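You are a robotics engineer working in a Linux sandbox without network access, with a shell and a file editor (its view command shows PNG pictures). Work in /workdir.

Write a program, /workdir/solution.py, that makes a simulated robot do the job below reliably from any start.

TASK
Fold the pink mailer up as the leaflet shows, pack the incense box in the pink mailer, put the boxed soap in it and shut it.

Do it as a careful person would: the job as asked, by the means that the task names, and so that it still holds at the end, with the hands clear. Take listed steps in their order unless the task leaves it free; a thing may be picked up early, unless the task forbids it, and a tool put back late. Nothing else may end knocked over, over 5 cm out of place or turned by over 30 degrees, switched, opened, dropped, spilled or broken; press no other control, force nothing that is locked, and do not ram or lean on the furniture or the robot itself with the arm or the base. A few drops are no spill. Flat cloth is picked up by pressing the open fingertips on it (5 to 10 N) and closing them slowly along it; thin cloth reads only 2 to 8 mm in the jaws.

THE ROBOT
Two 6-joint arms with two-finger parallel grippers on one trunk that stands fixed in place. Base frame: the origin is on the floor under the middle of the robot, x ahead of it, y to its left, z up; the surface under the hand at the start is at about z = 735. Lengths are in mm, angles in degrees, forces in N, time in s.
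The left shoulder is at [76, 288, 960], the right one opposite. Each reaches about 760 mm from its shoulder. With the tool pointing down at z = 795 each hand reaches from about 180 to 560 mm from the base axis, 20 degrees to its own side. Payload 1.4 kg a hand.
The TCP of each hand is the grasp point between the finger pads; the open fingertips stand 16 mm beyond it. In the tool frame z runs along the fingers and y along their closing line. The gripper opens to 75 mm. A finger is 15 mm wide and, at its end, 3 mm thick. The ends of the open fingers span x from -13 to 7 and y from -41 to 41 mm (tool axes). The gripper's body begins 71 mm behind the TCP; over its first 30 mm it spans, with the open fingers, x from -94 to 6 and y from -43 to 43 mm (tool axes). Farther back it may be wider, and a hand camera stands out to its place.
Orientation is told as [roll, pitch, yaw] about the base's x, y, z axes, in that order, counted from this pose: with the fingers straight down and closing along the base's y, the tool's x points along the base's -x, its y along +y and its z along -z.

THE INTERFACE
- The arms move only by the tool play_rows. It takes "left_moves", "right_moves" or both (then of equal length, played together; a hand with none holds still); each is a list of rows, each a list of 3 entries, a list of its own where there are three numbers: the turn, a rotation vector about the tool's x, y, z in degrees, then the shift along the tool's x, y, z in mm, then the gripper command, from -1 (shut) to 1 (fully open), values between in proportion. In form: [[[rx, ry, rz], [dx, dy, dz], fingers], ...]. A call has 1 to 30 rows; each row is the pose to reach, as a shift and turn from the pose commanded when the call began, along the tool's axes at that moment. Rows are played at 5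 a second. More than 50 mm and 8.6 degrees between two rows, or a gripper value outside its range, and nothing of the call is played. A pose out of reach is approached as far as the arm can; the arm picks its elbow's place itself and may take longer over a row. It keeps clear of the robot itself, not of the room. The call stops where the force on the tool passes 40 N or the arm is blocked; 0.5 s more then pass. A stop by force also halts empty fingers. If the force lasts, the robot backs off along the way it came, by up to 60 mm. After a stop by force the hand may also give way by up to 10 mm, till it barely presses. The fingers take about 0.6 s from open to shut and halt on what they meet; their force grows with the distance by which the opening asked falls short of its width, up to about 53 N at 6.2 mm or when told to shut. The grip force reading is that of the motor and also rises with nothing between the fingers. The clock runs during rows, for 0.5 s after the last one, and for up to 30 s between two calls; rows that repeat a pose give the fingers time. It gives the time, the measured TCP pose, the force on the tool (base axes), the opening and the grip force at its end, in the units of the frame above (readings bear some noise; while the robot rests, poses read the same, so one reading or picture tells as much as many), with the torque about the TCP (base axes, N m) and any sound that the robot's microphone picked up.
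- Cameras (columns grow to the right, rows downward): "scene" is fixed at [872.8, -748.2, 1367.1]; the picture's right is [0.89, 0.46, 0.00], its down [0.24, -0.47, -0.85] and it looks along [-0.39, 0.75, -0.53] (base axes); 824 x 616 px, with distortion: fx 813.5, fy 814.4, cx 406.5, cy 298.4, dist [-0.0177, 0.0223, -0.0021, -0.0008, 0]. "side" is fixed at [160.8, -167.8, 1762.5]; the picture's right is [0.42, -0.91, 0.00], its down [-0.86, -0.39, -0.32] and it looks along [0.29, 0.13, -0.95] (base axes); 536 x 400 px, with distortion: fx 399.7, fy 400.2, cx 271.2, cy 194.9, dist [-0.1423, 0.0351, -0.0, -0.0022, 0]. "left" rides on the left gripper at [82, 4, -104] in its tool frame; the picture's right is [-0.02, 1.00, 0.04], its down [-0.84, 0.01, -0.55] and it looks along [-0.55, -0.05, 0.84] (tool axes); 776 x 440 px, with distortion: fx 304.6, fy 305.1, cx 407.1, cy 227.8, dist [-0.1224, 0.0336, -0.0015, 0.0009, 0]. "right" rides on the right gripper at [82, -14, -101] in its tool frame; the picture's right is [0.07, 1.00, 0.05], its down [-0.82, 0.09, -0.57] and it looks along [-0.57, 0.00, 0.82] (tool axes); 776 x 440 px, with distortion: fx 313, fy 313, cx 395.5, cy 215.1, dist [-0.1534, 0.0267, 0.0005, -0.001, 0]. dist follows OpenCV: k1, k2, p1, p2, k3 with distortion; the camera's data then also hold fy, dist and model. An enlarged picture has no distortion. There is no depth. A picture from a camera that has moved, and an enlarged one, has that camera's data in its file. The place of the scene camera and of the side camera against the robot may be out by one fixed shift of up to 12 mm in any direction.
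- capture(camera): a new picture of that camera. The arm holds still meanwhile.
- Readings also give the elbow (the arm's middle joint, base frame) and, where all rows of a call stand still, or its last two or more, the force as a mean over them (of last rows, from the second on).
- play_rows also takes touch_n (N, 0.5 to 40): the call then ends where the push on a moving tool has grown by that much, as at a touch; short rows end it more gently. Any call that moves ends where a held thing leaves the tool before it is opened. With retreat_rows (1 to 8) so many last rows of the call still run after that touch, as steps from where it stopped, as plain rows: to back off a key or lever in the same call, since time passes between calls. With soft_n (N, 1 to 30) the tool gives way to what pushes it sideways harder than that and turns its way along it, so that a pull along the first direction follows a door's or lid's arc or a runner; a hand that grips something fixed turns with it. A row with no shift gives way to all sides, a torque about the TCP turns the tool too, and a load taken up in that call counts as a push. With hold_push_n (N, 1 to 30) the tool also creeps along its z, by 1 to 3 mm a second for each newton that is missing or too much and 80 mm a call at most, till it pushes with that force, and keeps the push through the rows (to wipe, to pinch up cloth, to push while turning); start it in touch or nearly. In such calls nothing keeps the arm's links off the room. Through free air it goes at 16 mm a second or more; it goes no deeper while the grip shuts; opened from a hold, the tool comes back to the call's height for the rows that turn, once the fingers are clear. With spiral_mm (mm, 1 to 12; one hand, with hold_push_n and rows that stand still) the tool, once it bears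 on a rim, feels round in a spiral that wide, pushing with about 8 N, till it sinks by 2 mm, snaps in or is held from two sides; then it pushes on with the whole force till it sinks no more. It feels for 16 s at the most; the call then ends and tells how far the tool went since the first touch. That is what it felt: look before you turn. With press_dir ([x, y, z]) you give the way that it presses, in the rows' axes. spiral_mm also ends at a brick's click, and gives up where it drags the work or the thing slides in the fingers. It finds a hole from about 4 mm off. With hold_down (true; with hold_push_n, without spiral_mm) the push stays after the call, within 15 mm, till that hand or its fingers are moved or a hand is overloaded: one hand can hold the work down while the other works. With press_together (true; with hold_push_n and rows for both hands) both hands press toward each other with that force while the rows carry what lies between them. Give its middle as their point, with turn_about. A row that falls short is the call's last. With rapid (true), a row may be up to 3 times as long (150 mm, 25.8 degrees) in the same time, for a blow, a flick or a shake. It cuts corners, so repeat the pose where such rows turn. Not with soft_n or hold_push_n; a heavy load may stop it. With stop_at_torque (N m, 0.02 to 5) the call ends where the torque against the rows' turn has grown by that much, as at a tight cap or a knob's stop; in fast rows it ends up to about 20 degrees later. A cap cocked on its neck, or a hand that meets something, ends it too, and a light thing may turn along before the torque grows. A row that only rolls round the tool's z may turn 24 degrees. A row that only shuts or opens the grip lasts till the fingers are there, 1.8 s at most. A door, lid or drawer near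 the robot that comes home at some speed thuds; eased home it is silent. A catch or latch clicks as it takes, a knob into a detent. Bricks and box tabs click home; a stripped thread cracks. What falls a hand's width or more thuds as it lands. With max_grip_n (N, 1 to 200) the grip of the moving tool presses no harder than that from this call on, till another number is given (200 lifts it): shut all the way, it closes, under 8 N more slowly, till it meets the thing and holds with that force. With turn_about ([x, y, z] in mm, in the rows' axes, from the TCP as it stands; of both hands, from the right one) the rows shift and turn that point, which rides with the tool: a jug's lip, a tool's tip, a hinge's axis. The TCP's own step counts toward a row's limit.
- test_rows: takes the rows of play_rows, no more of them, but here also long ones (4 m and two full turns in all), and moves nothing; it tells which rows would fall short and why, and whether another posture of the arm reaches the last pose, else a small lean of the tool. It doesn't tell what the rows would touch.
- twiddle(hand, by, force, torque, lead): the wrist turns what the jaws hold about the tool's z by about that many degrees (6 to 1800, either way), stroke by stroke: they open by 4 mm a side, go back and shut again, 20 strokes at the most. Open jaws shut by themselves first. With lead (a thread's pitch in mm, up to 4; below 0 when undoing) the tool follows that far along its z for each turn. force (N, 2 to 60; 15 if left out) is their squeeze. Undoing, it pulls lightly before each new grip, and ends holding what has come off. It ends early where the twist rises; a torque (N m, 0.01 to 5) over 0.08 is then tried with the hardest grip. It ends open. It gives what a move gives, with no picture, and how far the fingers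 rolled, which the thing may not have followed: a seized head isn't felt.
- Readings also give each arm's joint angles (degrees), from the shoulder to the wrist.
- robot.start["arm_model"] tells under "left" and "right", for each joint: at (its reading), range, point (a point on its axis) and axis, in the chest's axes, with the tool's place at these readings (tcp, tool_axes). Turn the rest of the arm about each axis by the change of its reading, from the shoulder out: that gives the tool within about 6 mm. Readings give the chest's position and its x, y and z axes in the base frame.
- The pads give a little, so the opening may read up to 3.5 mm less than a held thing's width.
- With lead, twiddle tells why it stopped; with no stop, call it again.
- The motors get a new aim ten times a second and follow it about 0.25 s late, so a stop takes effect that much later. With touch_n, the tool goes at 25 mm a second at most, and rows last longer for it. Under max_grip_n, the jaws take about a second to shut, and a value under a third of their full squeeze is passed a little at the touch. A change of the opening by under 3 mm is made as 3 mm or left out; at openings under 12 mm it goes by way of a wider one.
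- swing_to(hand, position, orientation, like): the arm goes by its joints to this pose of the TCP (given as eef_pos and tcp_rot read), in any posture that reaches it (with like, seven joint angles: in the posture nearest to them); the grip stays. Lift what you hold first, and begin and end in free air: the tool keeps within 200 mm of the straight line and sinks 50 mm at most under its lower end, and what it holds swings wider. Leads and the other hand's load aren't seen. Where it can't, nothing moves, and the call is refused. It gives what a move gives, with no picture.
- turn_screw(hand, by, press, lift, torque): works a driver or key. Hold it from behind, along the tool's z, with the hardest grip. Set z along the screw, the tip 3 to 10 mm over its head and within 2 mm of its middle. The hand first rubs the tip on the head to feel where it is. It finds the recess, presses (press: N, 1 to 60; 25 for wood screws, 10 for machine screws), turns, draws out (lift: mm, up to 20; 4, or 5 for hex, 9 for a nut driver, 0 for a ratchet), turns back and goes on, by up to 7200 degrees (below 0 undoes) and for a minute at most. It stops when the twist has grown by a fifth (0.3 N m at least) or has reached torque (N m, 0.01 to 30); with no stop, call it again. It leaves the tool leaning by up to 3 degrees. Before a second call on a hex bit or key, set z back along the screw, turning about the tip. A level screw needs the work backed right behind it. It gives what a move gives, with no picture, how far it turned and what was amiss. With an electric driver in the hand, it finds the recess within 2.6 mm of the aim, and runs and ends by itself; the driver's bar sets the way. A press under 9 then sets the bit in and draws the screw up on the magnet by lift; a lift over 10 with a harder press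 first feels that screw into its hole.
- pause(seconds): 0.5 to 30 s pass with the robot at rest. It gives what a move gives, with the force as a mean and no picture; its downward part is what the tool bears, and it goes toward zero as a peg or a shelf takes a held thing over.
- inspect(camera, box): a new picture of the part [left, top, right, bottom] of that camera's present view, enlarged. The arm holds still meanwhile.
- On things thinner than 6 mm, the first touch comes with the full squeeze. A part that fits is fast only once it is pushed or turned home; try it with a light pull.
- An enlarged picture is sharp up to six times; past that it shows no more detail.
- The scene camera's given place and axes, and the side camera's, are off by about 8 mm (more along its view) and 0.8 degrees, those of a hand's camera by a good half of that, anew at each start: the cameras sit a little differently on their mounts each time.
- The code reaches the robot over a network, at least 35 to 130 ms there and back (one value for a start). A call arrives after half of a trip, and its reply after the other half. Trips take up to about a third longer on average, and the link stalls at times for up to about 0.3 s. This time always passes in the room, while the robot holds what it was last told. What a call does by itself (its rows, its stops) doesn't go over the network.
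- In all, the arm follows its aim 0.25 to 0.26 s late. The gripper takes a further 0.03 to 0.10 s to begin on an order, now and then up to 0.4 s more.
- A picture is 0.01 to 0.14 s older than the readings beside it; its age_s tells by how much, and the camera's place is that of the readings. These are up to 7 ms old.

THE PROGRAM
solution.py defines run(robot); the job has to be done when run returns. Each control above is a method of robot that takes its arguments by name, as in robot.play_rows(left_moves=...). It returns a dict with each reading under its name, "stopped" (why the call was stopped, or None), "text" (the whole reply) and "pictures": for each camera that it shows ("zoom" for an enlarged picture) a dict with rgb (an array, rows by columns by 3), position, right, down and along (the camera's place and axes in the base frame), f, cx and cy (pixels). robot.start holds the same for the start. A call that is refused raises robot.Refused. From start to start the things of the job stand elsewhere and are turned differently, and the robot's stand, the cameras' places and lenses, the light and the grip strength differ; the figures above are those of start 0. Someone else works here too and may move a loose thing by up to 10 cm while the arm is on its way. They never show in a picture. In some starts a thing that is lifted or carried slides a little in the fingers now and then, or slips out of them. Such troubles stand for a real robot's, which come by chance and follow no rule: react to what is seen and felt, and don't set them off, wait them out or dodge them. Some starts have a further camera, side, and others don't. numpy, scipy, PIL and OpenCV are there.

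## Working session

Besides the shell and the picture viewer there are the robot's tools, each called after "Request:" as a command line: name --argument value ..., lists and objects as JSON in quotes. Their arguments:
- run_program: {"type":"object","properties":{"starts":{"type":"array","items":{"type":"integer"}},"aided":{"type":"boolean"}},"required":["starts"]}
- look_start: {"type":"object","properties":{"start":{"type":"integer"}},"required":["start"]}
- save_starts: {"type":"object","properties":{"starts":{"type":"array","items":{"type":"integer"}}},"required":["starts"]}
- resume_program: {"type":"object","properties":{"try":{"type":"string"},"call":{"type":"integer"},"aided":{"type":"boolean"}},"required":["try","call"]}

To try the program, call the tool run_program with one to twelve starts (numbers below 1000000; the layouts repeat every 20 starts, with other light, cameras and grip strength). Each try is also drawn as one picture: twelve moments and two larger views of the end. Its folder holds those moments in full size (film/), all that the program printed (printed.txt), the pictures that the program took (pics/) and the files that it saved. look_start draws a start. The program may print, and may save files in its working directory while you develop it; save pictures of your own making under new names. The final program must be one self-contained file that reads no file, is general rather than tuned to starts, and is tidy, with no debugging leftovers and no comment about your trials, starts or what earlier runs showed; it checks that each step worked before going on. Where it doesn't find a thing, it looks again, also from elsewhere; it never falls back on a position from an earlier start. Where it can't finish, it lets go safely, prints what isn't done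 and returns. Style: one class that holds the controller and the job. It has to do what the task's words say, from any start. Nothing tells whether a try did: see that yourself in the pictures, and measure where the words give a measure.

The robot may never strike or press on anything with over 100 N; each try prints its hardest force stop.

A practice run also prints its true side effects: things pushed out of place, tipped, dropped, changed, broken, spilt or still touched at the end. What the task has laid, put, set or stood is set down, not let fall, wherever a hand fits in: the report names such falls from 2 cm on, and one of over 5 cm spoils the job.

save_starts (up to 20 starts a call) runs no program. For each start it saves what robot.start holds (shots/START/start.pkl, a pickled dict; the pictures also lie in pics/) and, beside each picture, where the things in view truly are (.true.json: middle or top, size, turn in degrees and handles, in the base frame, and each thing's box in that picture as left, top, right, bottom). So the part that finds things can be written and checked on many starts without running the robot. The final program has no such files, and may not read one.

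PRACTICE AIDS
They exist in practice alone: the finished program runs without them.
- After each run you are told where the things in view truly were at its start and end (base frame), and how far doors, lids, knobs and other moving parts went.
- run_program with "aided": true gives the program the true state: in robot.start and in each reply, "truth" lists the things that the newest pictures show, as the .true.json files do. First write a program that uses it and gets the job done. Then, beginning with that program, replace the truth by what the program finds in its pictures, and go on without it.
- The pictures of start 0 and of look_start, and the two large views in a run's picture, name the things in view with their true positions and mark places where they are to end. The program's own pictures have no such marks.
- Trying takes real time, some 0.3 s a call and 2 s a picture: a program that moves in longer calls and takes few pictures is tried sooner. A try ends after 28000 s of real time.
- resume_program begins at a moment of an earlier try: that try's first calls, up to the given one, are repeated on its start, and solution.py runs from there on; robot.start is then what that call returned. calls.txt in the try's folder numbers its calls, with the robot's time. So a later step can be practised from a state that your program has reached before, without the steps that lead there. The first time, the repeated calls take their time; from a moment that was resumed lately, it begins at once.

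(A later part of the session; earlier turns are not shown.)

```bash
cd /workdir/dev; cat p1_geom.py p2_vision.py
```

```text
"""Folds the pink mailer, packs the incense box and the soap, and shuts the lid.

Lengths are in mm, angles in degrees. The table frame is the base frame, levelled, with z = 0
on the table top. The mailer's frame has its origin under the middle of its floor, u to its
right and v towards the lid. A hand's pose is a 4 x 4 matrix at the ends of its fingers.
"""
import re
from types import SimpleNamespace

import cv2
import numpy as np
from scipy.ndimage import gaussian_filter1d
from scipy.spatial.transform import Rotation

HANDS = ("left", "right")
SIDE = {"left": -1, "right": 1}
OTHER = {"left": "right", "right": "left"}


# ---------------------------------------------------------------- rigid motions

def turn(vector):
    """The rotation matrix of a rotation vector."""
    return cv2.Rodrigues(np.radians(np.asarray(vector, float)))[0]


def turn_vector(matrix):
    return Rotation.from_matrix(matrix[:3, :3]).as_rotvec(degrees=True)


def frame(position=(0, 0, 0), axes=np.eye(3)):
    pose = np.eye(4)
    pose[:3, :3], pose[:3, 3] = axes, position
    return pose


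def about(point, vector):
    """The motion that turns by a rotation vector about a point."""
    axes = turn(vector)
    return frame(point - axes @ point, axes)


def on_table(x, y, yaw):
    return frame((x, y, 0), turn((0, 0, yaw)))


def heading(pose):
    return np.degrees(np.arctan2(pose[1, 0], pose[0, 0]))


def inverse(pose):
    return frame(-pose[:3, 3] @ pose[:3, :3], pose[:3, :3].T)


def carry(pose, points):
    return np.asarray(points, float) @ pose[:3, :3].T + pose[:3, 3]


def difference(goal, pose):
    """The shift and the turn that lead from pose to goal."""
    return np.r_[goal[:3, 3] - pose[:3, 3], turn_vector(goal[:3, :3] @ pose[:3, :3].T)]


def nudged(pose, step):
    return frame(pose[:3, 3] + step[:3], turn(step[3:]) @ pose[:3, :3])


def sin(angle):
    return np.sin(np.radians(angle))


def cos(angle):
    return np.cos(np.radians(angle))


def wrapped(angle, period=360):
    return (angle + period / 2) % period - period / 2


def solve(residuals, start, spread, scale, rounds=3, centre=None):
    """Robust Gauss-Newton fit, with a prior of the given spread round centre."""
    x = np.array(start, float)
    centre = x.copy() if centre is None else centre
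    prior = np.asarray(spread, float) ** -2.0
    for _ in range(rounds):
        r = residuals(x)
        slope = np.array([(residuals(x + 0.01 * e) - r) / 0.01 for e in np.eye(len(x))]).T
        step = np.zeros(len(x))
        for width in (4, 2, 1, 1):
            weighted = slope.T / (1 + ((r + slope @ step) / (scale * width)) ** 2)
            step = -np.linalg.solve(weighted @ slope + np.diag(prior),
                                    weighted @ r + prior * (x - centre))
        x += step
    return x


# ---------------------------------------------------------------- the arms

JOINTS = [0, 1, 3, 4, 5, 6]
DOWN = np.diag([-1.0, 1.0, -1.0])
FINGER_END = frame((0, 0, 14.5))
OPENING = 75.0
FRICTION_LAG = np.array([0.19, 0.35, 0.25, 0.25, 0.25, 0.23])
STIFFNESS = np.radians([80.0, 80.0, 80.0, 10.0, 10.0, 10.0])
MOST_EFFORT = np.array([1.5, 2.0, 2.0, 5.0, 5.0, 2.0])
GIVE = np.array([0.1, 0.08, 0.05, 0.3, 0.3, 0.3])


def chain(model, angles):
    """The TCP's pose in the chest's frame, with each joint's axis and a point on it."""
    axes, shift = np.eye(3), np.zeros(3)
    directions, points = np.empty((6, 3)), np.empty((6, 3))
    for j in range(6):
        directions[j], points[j] = axes @ model.axis[j], axes @ model.point[j] + shift
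        axes = axes @ turn(model.axis[j] * (angles[j] - model.at[j]))
        shift = points[j] - axes @ model.point[j]
    return frame(shift, axes) @ model.tool, directions, points


def jacobian(point, directions, points):
    """Shift of a point and turn of the tool for each degree of each joint."""
    return np.r_[np.radians(np.cross(directions, point - points)).T, directions.T]


def weight_torques(tool, directions, points):
    """A rough figure of the torque (N m) that the arm's own weight puts on each joint."""
    centres = np.array([points[0], (points[1] + points[2]) / 2, (points[2] + points[3]) / 2,
                        points[4], points[5], carry(tool, (-44, 0, -90))])
    weights = 9.81e-3 * np.array([0, 1.3, 1.0, 0.45, 0.35, 0.7])[:, None]
    moment = (np.cumsum((weights * centres)[::-1], 0) - np.cumsum(weights[::-1], 0) * points[::-1])[::-1]
    return directions[:, 1] * moment[:, 0] - directions[:, 0] * moment[:, 1]


# ---------------------------------------------------------------- the mailer

CARD = 3.0
YIELD = 20.0
BLANK_EDGES = [
    [(12, -121.7), (90, -121.7)],
    [(92, -120), (120, -118), (145.3, -104.3), (145.3, -66)],
    [(147, -60.7), (156, -60.7)],
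    [(158, -56.8), (224.5, -53.5), (224.5, -43)],
    [(224.5, -19), (224.5, 19)],
    [(224.5, 43), (224.5, 53.5), (158, 56.8)],
    [(156, 60.7), (147, 60.7)],
    [(145.3, 66), (145.3, 104.3), (120, 118), (92, 120)],
    [(90, 125.6), (100, 130), (113, 140.7), (126, 156), (136.1, 173), (136.1, 211), (83, 229.8)],
    [(77.6, 238), (77.6, 271), (75, 281), (67, 290), (56, 292.7), (0, 292.7)],
]
SLOT_EDGES = [[(84.9, v), (84.9, v + 24.5), (89.3, v + 24.5), (89.3, v), (84.9, v)] for v in (-43.5, 19)]


def along(lines, gap):
    """Points along lines that run anticlockwise round the card, with outward normals."""
    points, normals = [], []
    for line in lines:
        for a, b in zip(np.array(line[:-1], float), np.array(line[1:], float)):
            length = np.linalg.norm(b - a)
            count = max(1, int(length / gap))
            for t in (np.arange(count) + 0.5) / count:
                points.append([*(a + t * (b - a)), CARD])
                normals.append([(b[1] - a[1]) / length, (a[0] - b[0]) / length, 0])
    return np.array(points), np.array(normals)


def edge_points(lines, gap=3.0):
    """Like along(), for the right half's edges and their mirror images."""
    return [np.r_[half, half * (-1, 1, 1)] for half in along(lines, gap)]


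def panel_table():
    """For each panel: its parent, a point and the axis of its crease, and its outline when flat."""
    def both(half):
        return half + [(-u, v) for u, v in half[::-1]]

    panels = {"floor": (None, (0, 59), (-1, 0), both([(93.3, -59), (93.3, 59)])),
              "front": ("floor", (0, -59), (-1, 0), both([(90, -121.7), (90, -59)])),
              "back": ("floor", (0, 59), (1, 0), both([(90, 59), (90, 122)])),
              "lid": ("back", (0, 122), (1, 0), both([(82.3, 122), (82.3, 236.8)])),
              "tuck": ("lid", (0, 236.8), (1, 0), both([(77.6, 236.8), (77.6, 271), (75, 281), (67, 290), (56, 292.7)]))}
    ear = [(90, 61.5), (145.3, 61.5), (145.3, 104.3), (120, 118), (90, 120)]
    wing = [(82.3, 124), (90, 125.6), (100, 130), (113, 140.7), (126, 156), (136.1, 173), (136.1, 211), (82.3, 230)]
    for hand, s in SIDE.items():
        for name, parent, outline in [
                ("front ear", "front", [(u, -v) for u, v in ear[::-1]]), ("back ear", "back", ear), ("wing", "lid", wing),
                ("outer", "floor", [(93.3, -60.7), (156.2, -60.7), (156.2, 60.7), (93.3, 60.7)]),
                ("top", hand + " outer", [(156.2, -57), (163, -57), (163, 57), (156.2, 57)]),
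                ("inner", hand + " top", [(163, -56.6), (224.5, -53.5), (224.5, 53.5), (163, 56.6)])]:
            panels[f"{hand} {name}"] = (parent, (s * outline[0][0], 0), (0, -s), [(s * u, v) for u, v in outline[::s]])
    return {name: SimpleNamespace(parent=parent, point=np.array([*point, CARD / 2]), axis=np.array([*axis, 0.0]),
                                  outline=np.c_[outline, np.full(len(outline), CARD / 2)],
                                  rim=along([outline + outline[:1]], 5.0), sides=along([outline + outline[:1]], np.inf))
            for name, (parent, point, axis, outline) in panels.items()}


PANELS = panel_table()


def sided(hand, name):
    return name if name in PANELS else f"{hand} {name}"


def panel_pose(name, folds):
    """The motion that takes a panel from the flat blank to its place at these fold angles."""
    panel = PANELS[name]
    own = about(panel.point, panel.axis * folds.get(name, 0))
    return own if panel.parent is None else panel_pose(panel.parent, folds) @ own


# ---------------------------------------------------------------- pictures

def told_pose(picture):
    """The camera's pose in the base frame, as the picture tells it."""
    u, _, v = np.linalg.svd(np.array([picture["right"], picture["down"], picture["along"]]).T)
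    return frame(picture["position"], u @ v)


def project(picture, camera, points):
    """Pixels of points; what is behind or far beside the camera lands outside the picture."""
    local = (np.asarray(points, float) - camera[:3, 3]) @ camera[:3, :3]
    depth = np.maximum(local[..., 2], 1e-3)
    x, y = local[..., 0] / depth, local[..., 1] / depth
    k1, k2, p1, p2, k3 = picture.get("dist", np.zeros(5))
    r = np.minimum(x * x + y * y, 4.0)
    x, y = np.clip(x, -9, 9), np.clip(y, -9, 9)
    x, y = x * k + 2 * p1 * x * y + p2 * (r + 2 * x * x), y * k + p1 * (r + 2 * y * y) + 2 * p2 * x * y
    return np.stack([picture["f"] * x + picture["cx"], picture.get("fy", picture["f"]) * y + picture["cy"]], -1)


def in_view(picture, pixels, margin=3):
    height, width = picture["rgb"].shape[:2]
    return np.all((pixels > margin) & (pixels < [width - 1 - margin, height - 1 - margin]), -1)


def sample(image, pixels):
    """Image values on a two-dimensional array of pixels."""
    return cv2.remap(image, pixels.astype(np.float32), None, cv2.INTER_LINEAR, borderMode=cv2.BORDER_REPLICATE)


def smoothed(picture, blur=0.6):
    return cv2.GaussianBlur(picture["rgb"].astype(np.float32), (0, 0), blur)


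PINK = np.array([0.35, -1.0, 0.65], np.float32)


def plan_view(picture, camera, height, cell):
    """The picture laid on a level plane: its colours, where it is seen, and the plane's points."""
    x, y = np.meshgrid(np.arange(80, 860, cell), np.arange(-620, 620, cell), indexing="ij")
    points = np.stack([x, y, np.full(x.shape, height)], -1)
    pixels = project(picture, camera, points)
    return sample(smoothed(picture, 0.8), pixels), in_view(picture, pixels), points


def search_blank(picture, camera, cell=4.0):
    """The best place of the flat blank's outline in a picture: a score and a pose."""
    colours, seen, points = plan_view(picture, camera, CARD, cell)
    pink = cv2.GaussianBlur(np.log(colours + 12) @ PINK, (0, 0), 1.0)
    slope = np.stack(np.gradient(pink), -1)
    slope *= seen[..., None] / (np.linalg.norm(slope, axis=-1, keepdims=True) + 0.012)
    spectrum = np.fft.rfft2(cv2.GaussianBlur(slope, (0, 0), 1.0), axes=(0, 1))
    outline, normals = edge_points(BLANK_EDGES)
    best = (-1.0, None)
    for yaw in range(-180, 180, 3):
        axes = turn((0, 0, yaw))
        cells = np.round(outline @ axes.T / cell).astype(int)
        stencil = np.zeros_like(slope)
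        np.add.at(stencil, (cells[:, 0], cells[:, 1]), -(normals @ axes.T)[:, :2] / len(outline))
        match = np.fft.irfft2((spectrum * np.fft.rfft2(stencil, axes=(0, 1)).conj()).sum(-1), pink.shape)
        if match.max() > best[0]:
            x, y, _ = points.reshape(-1, 3)[match.argmax()]
            best = (match.max(), on_table(x, y, yaw))
    return best


def across_edges(picture, camera, points, normals, tangents):
    """Pixels of edge points and the outward direction across each edge in the picture."""
    pixels = project(picture, camera, points)
    across = (project(picture, camera, points + tangents) - pixels)[:, ::-1] * [1, -1]
    across /= np.linalg.norm(across, axis=1, keepdims=True) + 1e-9
    outward = np.sum(across * (project(picture, camera, points + normals) - pixels), 1)
    return pixels, across * np.sign(outward)[:, None]


def peaks(strength, steps):
    """For each row, the place and height of its highest inner peak (height 0 if it has none)."""
    k = np.argmax(strength[:, 4:-4], 1) + 4
    before, top, after = (strength[np.arange(len(k)), k + d] for d in (-1, 0, 1))
    place = steps[k] + 0.5 * np.clip(0.5 * (before - after) / (before - 2 * top + after - 1e-9), -1, 1)
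    return place, top * ((top >= before) & (top >= after))


def fit_flat_blank(picture, camera, reaches=(40, 40, 25, 15, 8, 5, 3, 3)):
    """Refines a camera's pose in the flat blank's frame; also counts the edge points that agree."""
    colours = smoothed(picture)
    pink, light = colours @ PINK, colours.sum(2)
    for reach in reaches:
        points, normals = edge_points(BLANK_EDGES + (SLOT_EDGES if reach < 5 else []))
        pixels, across = across_edges(picture, camera, points, normals, np.cross((0, 0, 1), normals))
        steps = np.arange(-reach - 2, reach + 2.1, 0.5)
        profile = sample(pink, pixels[:, None] + across[:, None] * steps[:, None])
        place, height = peaks(-2 * gaussian_filter1d(profile, 1.5, axis=1, order=1), steps)
        found = pixels + across * place[:, None]
        inside, outside = sample(light, np.array([found - 2 * across, found + 6 * across]))
        good = in_view(picture, pixels) & (height > 0.007 * inside) & (outside > 0.65 * inside)
        if good.sum() < 40:
            return camera, 0

        def misses(step):
            return np.sum((project(picture, nudged(camera, step), points[good]) - found[good]) * across[good], 1)

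        step = solve(misses, np.zeros(6), [20, 20, 20, 5, 5, 5], reach / 6, rounds=2)
        agreeing = int(np.sum(np.abs(misses(step)) < 0.7))
        camera = nudged(camera, step)
    return camera, agreeing


def panel_poses(state):
    """Every panel's pose in the table frame; the state holds x, y, yaw and the folds."""
    poses = {None: on_table(state["x"], state["y"], state["yaw"])}
    for name, panel in PANELS.items():
        poses[name] = poses[panel.parent] @ about(panel.point, panel.axis * state.get(name, 0))
    return poses


def new_view(picture, camera):
    """A picture with its edges' doubled directions, once blurred and once sharp."""
    logs = np.log(smoothed(picture, 0.8) + 30)
    down, right = np.gradient(np.dstack([logs.mean(2), 2 * logs @ PINK]), axis=(0, 1))
    tensor = np.dstack([(right ** 2 - down ** 2).sum(2), 2 * (right * down).sum(2), (right ** 2 + down ** 2).sum(2)])
    tensor = cv2.GaussianBlur(tensor, (0, 0), 0.7)
    sharp = tensor[..., :2] / (cv2.dilate(tensor[..., 2], np.ones((3, 3))) + 0.015 ** 2)[..., None]
    return SimpleNamespace(picture=picture, camera=camera, sharp=sharp, blurred=cv2.GaussianBlur(sharp, (0, 0), 1.5))


def visible_edges(view, poses):
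    """The panels' rim points that no other panel hides: places, tangents and their panels' names."""
    eye, points, tangents, names = view.camera[:3, 3], [], [], []
    for name, panel in PANELS.items():
        rim, normals = panel.rim
        points.append(carry(poses[name], rim * (1, 1, carry(inverse(poses[name]), eye)[2] > 0)))
        tangents.append(np.cross((0, 0, 1), normals) @ poses[name][:3, :3].T)
        names += [name] * len(rim)
    points, tangents, names = np.concatenate(points), np.concatenate(tangents), np.array(names)
    seen = np.ones(len(points), bool)
    for name, panel in PANELS.items():
        local, source = (carry(inverse(poses[name]), p) - (0, 0, CARD / 2) for p in (points, eye))
        beyond = np.flatnonzero(seen & (local[:, 2] * np.sign(source[2]) < -1))
        local = local[beyond]
        hits = local + (source - local) * (local[:, 2] / (local[:, 2] - source[2]))[:, None]
        places, normals = panel.sides
        seen[beyond] = np.any(hits @ normals.T > np.sum(places * normals, 1), 1)
    return points[seen], tangents[seen], names[seen]


def edge_scores(view, edges, points, tangents):
    """How well the picture's edges follow each point's tangent; points may have one leading axis."""
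    pixels = project(view.picture, view.camera, points)
    x, y = np.moveaxis(project(view.picture, view.camera, points + tangents) - pixels, -1, 0)
    found = sample(edges, pixels.reshape(-1, *pixels.shape[-2:])).reshape(pixels.shape)
    return in_view(view.picture, pixels) * ((y * y - x * x) * found[..., 0] - 2 * x * y * found[..., 1]) / (x * x + y * y + 0.05)


def best_place(views, state, reach, steps, kind):
    """The state at the best of a grid of places within reach (mm) of its own."""
    offsets = np.linspace(-reach, reach, 2 * steps + 1)
    shifts = np.array([(x, y, 0) for x in offsets for y in offsets])
    seen = [visible_edges(view, panel_poses(state)) for view in views]
    best = (-np.inf, state)
    for yaw in offsets / 2:
        motion = about(np.array([state["x"], state["y"], 0]), (0, 0, yaw))
        scores = sum(edge_scores(view, getattr(view, kind), carry(motion, points) + shifts[:, None],
                                 tangents @ motion[:3, :3].T).sum(1) for view, (points, tangents, _) in zip(views, seen))
        if scores.max() > best[0]:
            x, y, _ = shifts[scores.argmax()]
            best = (scores.max(), dict(state, x=state["x"] + x, y=state["y"] + y, yaw=state["yaw"] + yaw))
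    return best[1]


def agreement(views, state, kind="sharp"):
    """The sum of the edge scores of all that should be seen of the mailer."""
    poses = panel_poses(state)
    return sum(edge_scores(view, getattr(view, kind), *visible_edges(view, poses)[:2]).sum() for view in views)


def best_fold(views, state, name, angles, kind):
    return max(({**state, name: angle} for angle in angles), key=lambda trial: agreement(views, trial, kind))


def fit_mailer(views, state, spans, reach):
    """The state that agrees best with the views: its place within reach, each named fold within its span."""
    state = best_place(views, state, reach, int(reach / 3), "blurred")
    for name, (low, high) in spans.items():
        state = best_fold(views, state, name, np.arange(low, high + 1, 2.0), "blurred")
    for reach in (3, 1.2):
        state = best_place(views, state, reach, 3, "sharp")
        for name in spans:
            state = best_fold(views, state, name, state[name] + np.linspace(-reach, reach, 7), "sharp")
    return state


APEXES = np.array([[3.0, -38.8, 15.0], [3.0, 38.8, 15.0]])


def find_apex(light, guess):
    """The pixel of a dark fingertip's end near a guess, or None."""
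    zoom, half = 4, 32
    patch = cv2.resize(cv2.getRectSubPix(light, (2 * half, 2 * half), tuple(map(float, guess))),
                       None, fx=zoom, fy=zoom, interpolation=cv2.INTER_CUBIC)
    dark, level = np.percentile(patch[-8 * zoom:], 6), np.percentile(patch, 60)
    for _ in range(2):
        _, labels = cv2.connectedComponents((patch < (dark + level) / 2).astype(np.uint8))
        foot = labels[-1][labels[-1] > 0]
        if not len(foot):
            return None
        rows, columns = np.nonzero(labels == np.bincount(foot).argmax())
        top, middle = rows.min(), columns[rows < rows.min() + 3 * zoom].mean()
        if top < 4 * zoom:
            return None
        level = patch[top - 3 * zoom, int(middle)]
    return guess + np.array([middle + 0.5, top]) / zoom - half
```

```bash
cd /workdir/dev; cat p3_ctrl.py harness.py build.py
```

```text
# ---------------------------------------------------------------- the job

def hand_pose(position, yaw=0.0, lean=(0.0, 0.0)):
    """Fingers down at a position, the gripper's nose towards yaw, its body leaning by (x, y)."""
    forward, aside, _ = np.array([*lean, 0]) @ turn((0, 0, yaw))
    return frame(position, turn((0, 0, yaw)) @ turn((-aside, 0, 0)) @ turn((0, forward, 0)) @ DOWN)


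def stop(pose, opening=None, push=(0, 0, 0), offset=0.0):
    """A point of a hand's way: pose, opening, and the force to press with, offset along the jaws."""
    return SimpleNamespace(pose=pose, opening=opening, push=np.array(push, float), offset=offset)


class Interrupted(Exception):
    """A move ended early."""


class Packer:
    """Controls the two arms and does the job."""

    def __init__(self, robot):
        self.robot = robot
        self.reading = robot.start
        self.chest = frame(robot.start["chest position"])
        self.levelling = np.array([0.0, -0.75, 0.0])
        self.arms = {hand: self.new_arm(hand) for hand in HANDS}
        self.fixed = {name: frame((0, 0, -735)) @ told_pose(picture)
                      for name, picture in robot.start["pictures"].items() if name not in HANDS}
        self.lenses = dict(robot.start["pictures"])
        self.mailer, self.folds, self.clicks = None, {}, 0
        for hand in HANDS:
            self.adopt_reading(hand)

    # ------------------------------------------------------------ where the arms are

    def new_arm(self, hand):
        told = self.reading["arm_model"][hand]
        model = SimpleNamespace(tool=frame(told["tcp"], Rotation.from_matrix(np.transpose(told["tool_axes"])).as_matrix()),
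                                **{key: np.array(told[key], float)[JOINTS] for key in ("at", "range", "point", "axis")})
        camera = inverse(self.read_tcp(hand) @ FINGER_END) @ told_pose(self.reading["pictures"][hand])
        return SimpleNamespace(model=model, camera=camera, offsets=np.zeros(6), give=GIVE, trim=np.zeros(6),
                               effort=np.zeros(6), way=np.zeros(6), opening=OPENING)

    def read_tcp(self, hand):
        axes = Rotation.from_euler("xyz", self.reading[hand + "_tcp_rot"], degrees=True).as_matrix()
        return frame(self.reading[hand + "_eef_pos"], axes @ DOWN)

    def read_angles(self, hand):
        """The joints' angles, sharpened by the finer position reading, less the first joint's play."""
        arm = self.arms[hand]
        angles = np.array(self.reading[hand + "_joint angles"])[JOINTS]
        tool, directions, points = chain(arm.model, angles)
        miss = difference(inverse(self.chest) @ self.read_tcp(hand), tool)[:3]
        angles += np.linalg.lstsq(jacobian(tool[:3, 3], directions, points)[:3], miss, rcond=None)[0]
        angles[0] -= 0.13 * arm.way[0]
        return angles

    def true_chain(self, hand, angles):
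        """The hand's true pose in the table frame at these angles, and its Jacobian."""
        arm = self.arms[hand]
        sag = arm.give * weight_torques(*chain(arm.model, angles))
        tool, directions, points = chain(arm.model, angles + arm.offsets + sag)
        level = (frame((0, 0, self.levelling[2] - 735)) @ about(np.array([400, 0, 735]), [*self.levelling[:2], 0])
                 @ self.chest)
        pose = level @ tool @ FINGER_END
        return pose, jacobian(pose[:3, 3], directions @ level[:3, :3].T, carry(level, points))

    def where(self, hand):
        return self.true_chain(hand, self.read_angles(hand))[0]

    def angles_for(self, hand, pose, angles):
        """Joint angles for a pose; at a joint's end the hand's turn gives way before its place."""
        low, high = self.arms[hand].model.range.T + [[2, 2, 16, 3, 3, 2], [-2, -2, -2, -3, -3, -2]]
        weights = np.array([1, 1, 1, 0.4, 0.4, 0.4])
        angles = np.clip(angles, low, high)
        for _ in range(25):
            reached, slope = self.true_chain(hand, angles)
            miss, free = difference(pose, reached) * weights, np.ones(6)
            for _ in range(3):
                usable = slope * weights[:, None] * free
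                step = np.linalg.solve(usable.T @ usable + 1e-3 * np.eye(6), usable.T @ miss)
                free[((angles <= low) & (step < 0)) | ((angles >= high) & (step > 0))] = 0
            angles = np.clip(angles + step / max(1, np.abs(step).max() / 10), low, high)
            if np.abs(step).max() < 0.05:
                break
        return angles, slope

    def adopt_reading(self, hand):
        """Takes the hand's present pose for its goal."""
        arm = self.arms[hand]
        arm.angles = self.read_angles(hand)
        arm.command = self.command_for(hand, stop(self.where(hand), arm.opening))

    # ------------------------------------------------------------ moving

    def command_for(self, hand, point):
        """The TCP command that brings the soft, sticky arm to a point of its way."""
        arm = self.arms[hand]
        angles, slope = self.angles_for(hand, point.pose, arm.angles)
        arm.way = np.clip(arm.way + (angles - arm.angles) / 0.1, -1, 1)
        arm.angles, arm.goal, arm.opening, arm.push, arm.offset = angles, point.pose, point.opening, point.push, point.offset
        arm.effort = arm.effort * point.push.any()
        torque = np.cross(point.offset * point.pose[:3, 1], point.push)
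        strain = (np.degrees(point.push @ slope[:3]) + torque @ slope[3:]) / 1000 / STIFFNESS
        lag = FRICTION_LAG + [0.13, 0, 0, 0, 0, 0]
        arm.aim = np.clip(angles + arm.trim + arm.effort + lag * arm.way + strain, *(arm.model.range.T + [[0.5], [-0.5]]))
        return self.chest @ chain(arm.model, arm.aim)[0]

    def move(self, speed=30.0, grip=None, **ways):
        """Takes the hands through their stops together, at most speed mm a row; grip limits the squeeze."""
        ways = {hand: way if isinstance(way, list) else [way] for hand, way in ways.items()}
        commands = {hand: [] for hand in ways}
        for k in range(max(map(len, ways.values()))):
            legs = {}
            for hand, way in ways.items():
                arm, end = self.arms[hand], way[min(k, len(way) - 1)]
                legs[hand] = (stop(arm.goal, arm.opening, arm.push), end, difference(end.pose, arm.goal))
            count = 1 + int(max(max(np.linalg.norm(step[:3]) / speed, np.linalg.norm(step[3:]) / min(7, speed),
                                    (np.linalg.norm(end.push) - np.linalg.norm(begin.push)) / 3)
                                for begin, end, step in legs.values()))
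            for hand, (begin, end, step) in legs.items():
                opening = begin.opening if end.opening is None else end.opening
                for t in np.arange(1, count + 1) / count:
                    point = stop(nudged(begin.pose, t * step), begin.opening + t * (opening - begin.opening),
                                 begin.push + t * (end.push - begin.push), end.offset)
                    commands[hand].append((self.command_for(hand, point), point.opening))
        self.play(commands, {"max_grip_n": grip} if grip else {})

    def play(self, commands, options):
        """Plays TCP commands as rows."""
        queue, last = [], {hand: self.arms[hand].command for hand in commands}
        for entries in zip(*commands.values()):
            steps = {hand: difference(pose, last[hand]) for hand, (pose, _) in zip(commands, entries)}
            count = 1 + int(max(max(np.linalg.norm(s[:3]) / 48, np.linalg.norm(s[3:]) / 8) for s in steps.values()))
            for t in np.arange(1, count + 1) / count:
                queue.append({hand: (nudged(last[hand], t * steps[hand]), opening)
                              for hand, (_, opening) in zip(commands, entries)})
            last = {hand: pose for hand, (pose, _) in queue[-1].items()}
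        while queue:
            rows = {hand + "_moves": [] for hand in commands}
            for hand in commands:
                back = inverse(self.arms[hand].command)
                for entry in queue[:20]:
                    self.arms[hand].command, opening = entry[hand]
                    step = back @ self.arms[hand].command
                    rows[hand + "_moves"].append([turn_vector(step).tolist(), step[:3, 3].tolist(),
                                                  float(np.clip(2 * opening / OPENING - 1, -1, 1))])
            self.reading = self.robot.play_rows(**rows, **options)
            self.clicks += (self.reading.get("heard") or "").count("click")
            why = self.reading["stopped"] or ""
            if "left the tool" in why:
                done = int(re.search(r"row (\d+)", why)[1]) - 1
                for hand in commands:
                    self.arms[hand].command = queue[done][hand][0]
                self.anchor(*HANDS)
                del queue[:done]
            elif why or any("out of reach" in key for key in self.reading):
                for hand in commands:
                    self.adopt_reading(hand)
                self.anchor(*HANDS)
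                raise Interrupted
            else:
                del queue[:20]

    def go(self, hand, way, speed=30.0, grip=None):
        self.move(speed, grip, **{hand: way})

    def width(self, hand):
        return self.reading[hand + "_grip_width"]

    def settle(self, *hands, within=0.6, rounds=4):
        """Trims the commands till the hands stand at their goals; a pushing hand's trim lasts as long as its push."""
        for _ in range(rounds):
            ways = {}
            for hand in hands:
                arm = self.arms[hand]
                if np.linalg.norm(difference(arm.goal, self.where(hand))[:3]) > within:
                    short = np.clip(arm.angles - self.read_angles(hand), -2.5, 2.5)
                    short[np.abs(short) < 0.04] = 0
                    if arm.push.any():
                        arm.effort = np.clip(arm.effort + 0.9 * short, -MOST_EFFORT, MOST_EFFORT)
                    else:
                        arm.trim = np.clip(arm.trim + 0.9 * short, -4, 4)
                    arm.way = np.where(short, np.sign(short), arm.way)
                    ways[hand] = [stop(arm.goal, None, arm.push, arm.offset)] * 2
            if not ways:
                break
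            self.move(**ways)

    def parking(self, hand):
        return hand_pose((300, -SIDE[hand] * 330, 200))

    def anchor(self, *hands):
        """Gives the commands anew as absolute poses, since a stop replaces them by the measured poses."""
        for hand in hands:
            arm = self.arms[hand]
            angles = Rotation.from_matrix(arm.command[:3, :3] @ DOWN).as_euler("xyz", degrees=True)
            try:
                self.reading = self.robot.swing_to(hand=hand, position=arm.command[:3, 3].tolist(),
                                                   orientation=angles.tolist())
            except self.robot.Refused as refusal:
                self.note("refused", hand, refusal)
                arm.command = self.chest @ chain(arm.model, self.read_angles(hand) + arm.trim)[0]

    def park(self, *hands):
        self.move(45, **{hand: stop(self.parking(hand)) for hand in hands})

    # ------------------------------------------------------------ calibration on the flat blank

    def capture(self, camera):
        return self.robot.capture(camera=camera)["pictures"][camera]

    def camera_pose(self, camera):
        return self.where(camera) @ self.arms[camera].camera if camera in HANDS else self.fixed[camera]

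    def zoom(self, camera, points):
        """An enlarged picture of some points from a fixed camera, and the turn of its view."""
        lens = self.lenses[camera]
        size = np.array(lens["rgb"].shape[1::-1])
        pixels = project(lens, self.fixed[camera], points)
        half = size * np.clip(np.max(np.ptp(pixels, axis=0) / size), 0.17, 0.98) / 2
        middle = np.clip((pixels.min(0) + pixels.max(0)) / 2, half, size - half)
        box = [int(v) for v in np.r_[middle - half, middle + half]]
        picture = self.robot.inspect(camera=camera, box=box)["pictures"]["zoom"]
        return picture, self.fixed[camera] @ inverse(told_pose(lens)) @ told_pose(picture)

    def find_blank(self):
        """The flat blank's rough place, from every camera that shows it."""
        found = []
        for camera, picture in self.lenses.items():
            pose = self.camera_pose(camera)
            score, place = search_blank(picture, pose)
            found.append((score, place))
        self.mailer = max(found, key=lambda f: f[0])[1]

    def blank_view(self, hand):
        """The hand camera's pose in the blank's frame, with the joint angles and the picture."""
        picture, camera = self.capture(hand), self.camera_pose(hand)
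        seen, agreeing = fit_flat_blank(picture, inverse(self.mailer) @ camera)
        if agreeing < 200:
            seen, agreeing = max((seen, agreeing), fit_flat_blank(picture, inverse(search_blank(picture, camera)[1]) @ camera),
                                 key=lambda fit: fit[1])
        return SimpleNamespace(hand=hand, angles=self.read_angles(hand), camera=seen, good=agreeing > 130, picture=picture,
                               agreeing=agreeing)

    def calibrate(self):
        """Finds the joints' errors, the cameras' places and the table from views of the flat blank."""
        views, apexes = [], {}
        x, y = np.clip(self.mailer[:2, 3], (330, -50), (370, 50))
        for hand in HANDS:
            s = SIDE[hand]
            for dx, out, z, yaw, lean in [(-20, 70, 150, 0, (0, 0)), (20, 120, 70, -40, (-15, 0)),
                                          (-70, 20, 60, -10, (0, 30)), (40, -20, 70, 30, (-25, 20)),
                                          (0, 60, 60, 60, (5, 0)), (30, 150, 80, 100, (0, 25)),
                                          (-60, 90, 60, 50, (-25, 0))]:
                self.go(hand, stop(hand_pose((x + dx, y - s * out, z), s * yaw, (lean[0], -s * lean[1]))), 45)
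                self.settle(hand, within=0, rounds=1)
                views.append(self.blank_view(hand))
            self.go(hand, [stop(frame((0, 0, 80)) @ self.arms[hand].goal), stop(self.parking(hand))], 45)
            light = np.mean([view.picture["rgb"].sum(2) for view in views if view.hand == hand], 0).astype(np.float32)
            guesses = project(self.lenses[hand], FINGER_END @ self.arms[hand].camera, APEXES)
            apexes[hand] = [find_apex(light, guess) for guess in guesses]
        self.note("views", [view.agreeing for view in views], apexes)
        self.fit_arms([view for view in views if view.good], apexes)
        outline = carry(self.mailer, edge_points(BLANK_EDGES, 20)[0] * 1.2)
        for camera, pose in self.fixed.items():
            picture, view = self.zoom(camera, outline)
            seen, agreeing = fit_flat_blank(picture, inverse(search_blank(picture, view)[1]) @ view, (15, 8, 5, 3, 3))
            self.fixed[camera] = self.mailer @ seen @ inverse(view) @ pose
            self.note(camera, agreeing, difference(self.fixed[camera], pose))

    def fit_arms(self, views, apexes):
        cameras = {hand: self.arms[hand].camera for hand in HANDS}

        def misses(x):
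            self.levelling, self.mailer = x[:3], on_table(*x[3:6])
            result = []
            for hand, part in zip(HANDS, x[6:].reshape(2, 18)):
                arm = self.arms[hand]
                arm.offsets, arm.give, arm.camera = part[:6], part[6:12], nudged(cameras[hand], part[12:])
                pixels = project(self.lenses[hand], FINGER_END @ arm.camera, APEXES)
                result += [(pixel - apex) / 0.4 for pixel, apex in zip(pixels, apexes[hand]) if apex is not None]
            for view in views:
                seen = self.mailer @ view.camera @ inverse(self.arms[view.hand].camera)
                result.append(difference(seen, self.true_chain(view.hand, view.angles)[0]) / np.repeat([0.45, 0.12], 3))
            return np.concatenate(result)

        start = np.r_[self.levelling, self.mailer[:2, 3], heading(self.mailer), np.tile(np.r_[[0] * 6, GIVE, [0] * 6], 2)]
        spread = np.r_[0.3, 0.5, 10, 50, 50, 10,
                       np.tile(np.repeat([0.7, 2.0, 0.06, 0.25, 3.5, 0.5], 3), 2)]
        best = solve(misses, start, spread, 30.0, rounds=2)
        best = solve(misses, best, spread, 2.5, rounds=2, centre=start)
        self.note("calibration", np.sqrt(np.mean(misses(best) ** 2)), best.round(2).tolist())



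import pickle, base64, zlib, time, traceback
np.set_printoptions(precision=1, suppress=True, linewidth=220)
SHORT = {'front wall':'F','back wall':'B','lid':'lid','tuck flap':'tuck'}
for _s in ('left','right'):
    for _a,_b in (('front ear','fe'),('back ear','be'),('outer wall','o'),('wall top','t'),('inner wall','i'),('lid wing','w')): SHORT[_s+' '+_a]=_s[0].upper()+_b
class Proxy:
    def __init__(s, robot, n=0):
        s._r=robot; s.n=n; s.last={}; s.start=robot.start; s.Refused=robot.Refused; s.truth={}; s.fresh=set(); s.log=open('log.txt','w'); s.eat(robot.start)
    def eat(s,r):
        s.fresh=set()
        for t in r.get('truth',[]) or []: s.truth[t['name']]=t; s.fresh.add(t['name'])
    def __getattr__(s,name):
        f=getattr(s._r,name)
        def call(**kw):
            r=f(**kw); s.n+=1; s.eat(r)
            extra={k:v for k,v in r.items() if k not in('text','t','truth','pictures','taken','stops so far') and not k.startswith('stopped in') and not k.startswith(('left_','right_','chest','left joints allow','right joints allow')) and v is not None}
            if extra and name!='inspect': print('  !',s.n,name,str(extra)[:130],file=s.log,flush=True)
            return r
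        return call
class Dev(Packer):
    snaps=True; nsnap=0
    def note(s,*a):
        print(*[round(float(v),2) if isinstance(v,(float,np.floating)) else v for v in a],file=s.robot.log,flush=True)
    def mark(s,name):
        d={k:v for k,v in s.__dict__.items() if k!='robot'}
        d['lenses']={k:dict(v,rgb=np.zeros_like(v['rgb'])) for k,v in s.lenses.items()}
        d['reading']={k:v for k,v in s.reading.items() if k!='pictures'}
        pickle.dump((s.robot.n,d,s.robot.truth),open(f'ck_{name}.pkl','wb')); s.note('== mark',name,'call',s.robot.n,'t',s.reading['t'])
    def fixz(s):
        s.levelling[2]+=1.4; s.folds={}
        for k in s.fixed: s.fixed[k]=frame((0,0,1.4))@s.fixed[k]
        for a in s.arms.values(): a.goal=frame((0,0,1.4))@a.goal
    def need(s,name,low):
        if not hasattr(s,'dry'):
            s.capture('scene')
            if s.robot.truth['pink mailer '+name]['now']<low: s.snap('fail!'); raise RuntimeError(name)
    def true_mailer(s):
        m=s.robot.truth['pink mailer']; return on_table(m['centre'][0],m['centre'][1],m['yaw'])
    def tell(s,label=''):
        T=s.robot.truth; o=[]
        if 'pink mailer' in T:
            m=T['pink mailer']; x='%s y%d t%d'%([int(v) for v in m['centre']],m['yaw'],m['tilt'])+('' if 'pink mailer' in s.robot.fresh else '?')
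            if x!=s.robot.last.get('m'): o.append(x); s.robot.last['m']=x
            for a,b in SHORT.items():
                n='pink mailer '+a
                if n in T and abs(T[n]['now']-(0 if label.endswith('!') else s.robot.last.get(b,0)))>=1:
                    o.append('%s:%.0f%s'%(b,T[n]['now'],'' if n in s.robot.fresh else '?')); s.robot.last[b]=T[n]['now']
        for h in HANDS:
            w=s.where(h)
            if (w[2,3]<185 or abs(w[1,3])<300) and np.abs(np.r_[w[:3,3],s.width(h)]-s.robot.last.get(h,0)).max()>1:
                s.robot.last[h]=np.r_[w[:3,3],s.width(h)]
                B=inverse(s.mailer); f=lambda v,p=0:','.join('%.*f'%(p,x) for x in v)
                o.append('| %s %s e %s F %s w%.1f g%.0f'%(h[0].upper(),f(carry(B,w[:3,3]),1),f(B[:3,:3]@(w-s.arms[h].goal)[:3,3],1),f(B[:3,:3]@s.reading[h+'_force']),s.reading[h+'_grip_width'],s.reading[h+'_gripper_force']))
        s.note(label,*o)
    def snap(s,label,cams=('scene',),at=None,r=None):
        if s.snaps:
            pts=np.array([[u,v,z] for u in(-190,190) for v in(-110,170) for z in(0,150)]) if at is None else np.array(at)+r*np.r_[np.eye(3),-np.eye(3)]
            for c in cams:
                if c in HANDS: p=s.capture(c); pose=s.camera_pose(c)
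                elif c in s.fixed: p,pose=s.zoom(c,carry(s.mailer,pts))
                else: continue
                s.nsnap+=1; n='s%03d_%s_%s'%(s.nsnap,label.replace(' ','_'),c)
                cv2.imwrite(n+'.png',p['rgb'][:,:,::-1])
                pickle.dump(dict(pic={k:v for k,v in p.items() if k!='rgb'},pose=pose,mailer=s.mailer,hands={h:(s.where(h),s.reading[h+'_grip_width']) for h in HANDS},truth={k:s.robot.truth[k] for k in s.robot.fresh}),open(n+'.pkl','wb'))
        s.tell(label)
def run(robot):
    t0=time.time()
    if STATE:
        n,d,tr=pickle.loads(zlib.decompress(base64.b64decode(STATE)))
        s=Dev.__new__(Dev); s.__dict__.update(d); s.robot=Proxy(robot,n); s.robot.truth={**tr,**s.robot.truth}; s.nsnap=0
    else: s=Dev(Proxy(robot))
    for a in s.arms.values(): a.__dict__.setdefault('effort',np.zeros(6)); a.__dict__.setdefault('offset',0)
    try: experiment(s)
    except RuntimeError as e: s.note('FAILED',e)
    except Exception: s.note(traceback.format_exc()[-500:]); print('EXC')
    s.note('real time',int(time.time()-t0),'calls',s.robot.n)
import sys,glob,pickle,base64,zlib
d='/workdir/dev/'
src=''.join(open(f).read() for f in sorted(glob.glob(d+'p[0-9]*.py')))+open(d+'harness.py').read()+open(d+sys.argv[1]).read()
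st=''
if len(sys.argv)>2:
    f=glob.glob(f'/workdir/runs/{sys.argv[2]}*/ck_{sys.argv[3]}.pkl')[0];b=open(f,'rb').read();st=base64.b64encode(zlib.compress(b)).decode()
    print('resume',f.split('/')[3],'call',pickle.loads(b)[0])
src+=f'\nSTATE={st!r}\n'
compile(src,'solution.py','exec');open('/workdir/solution.py','w').write(src)
```

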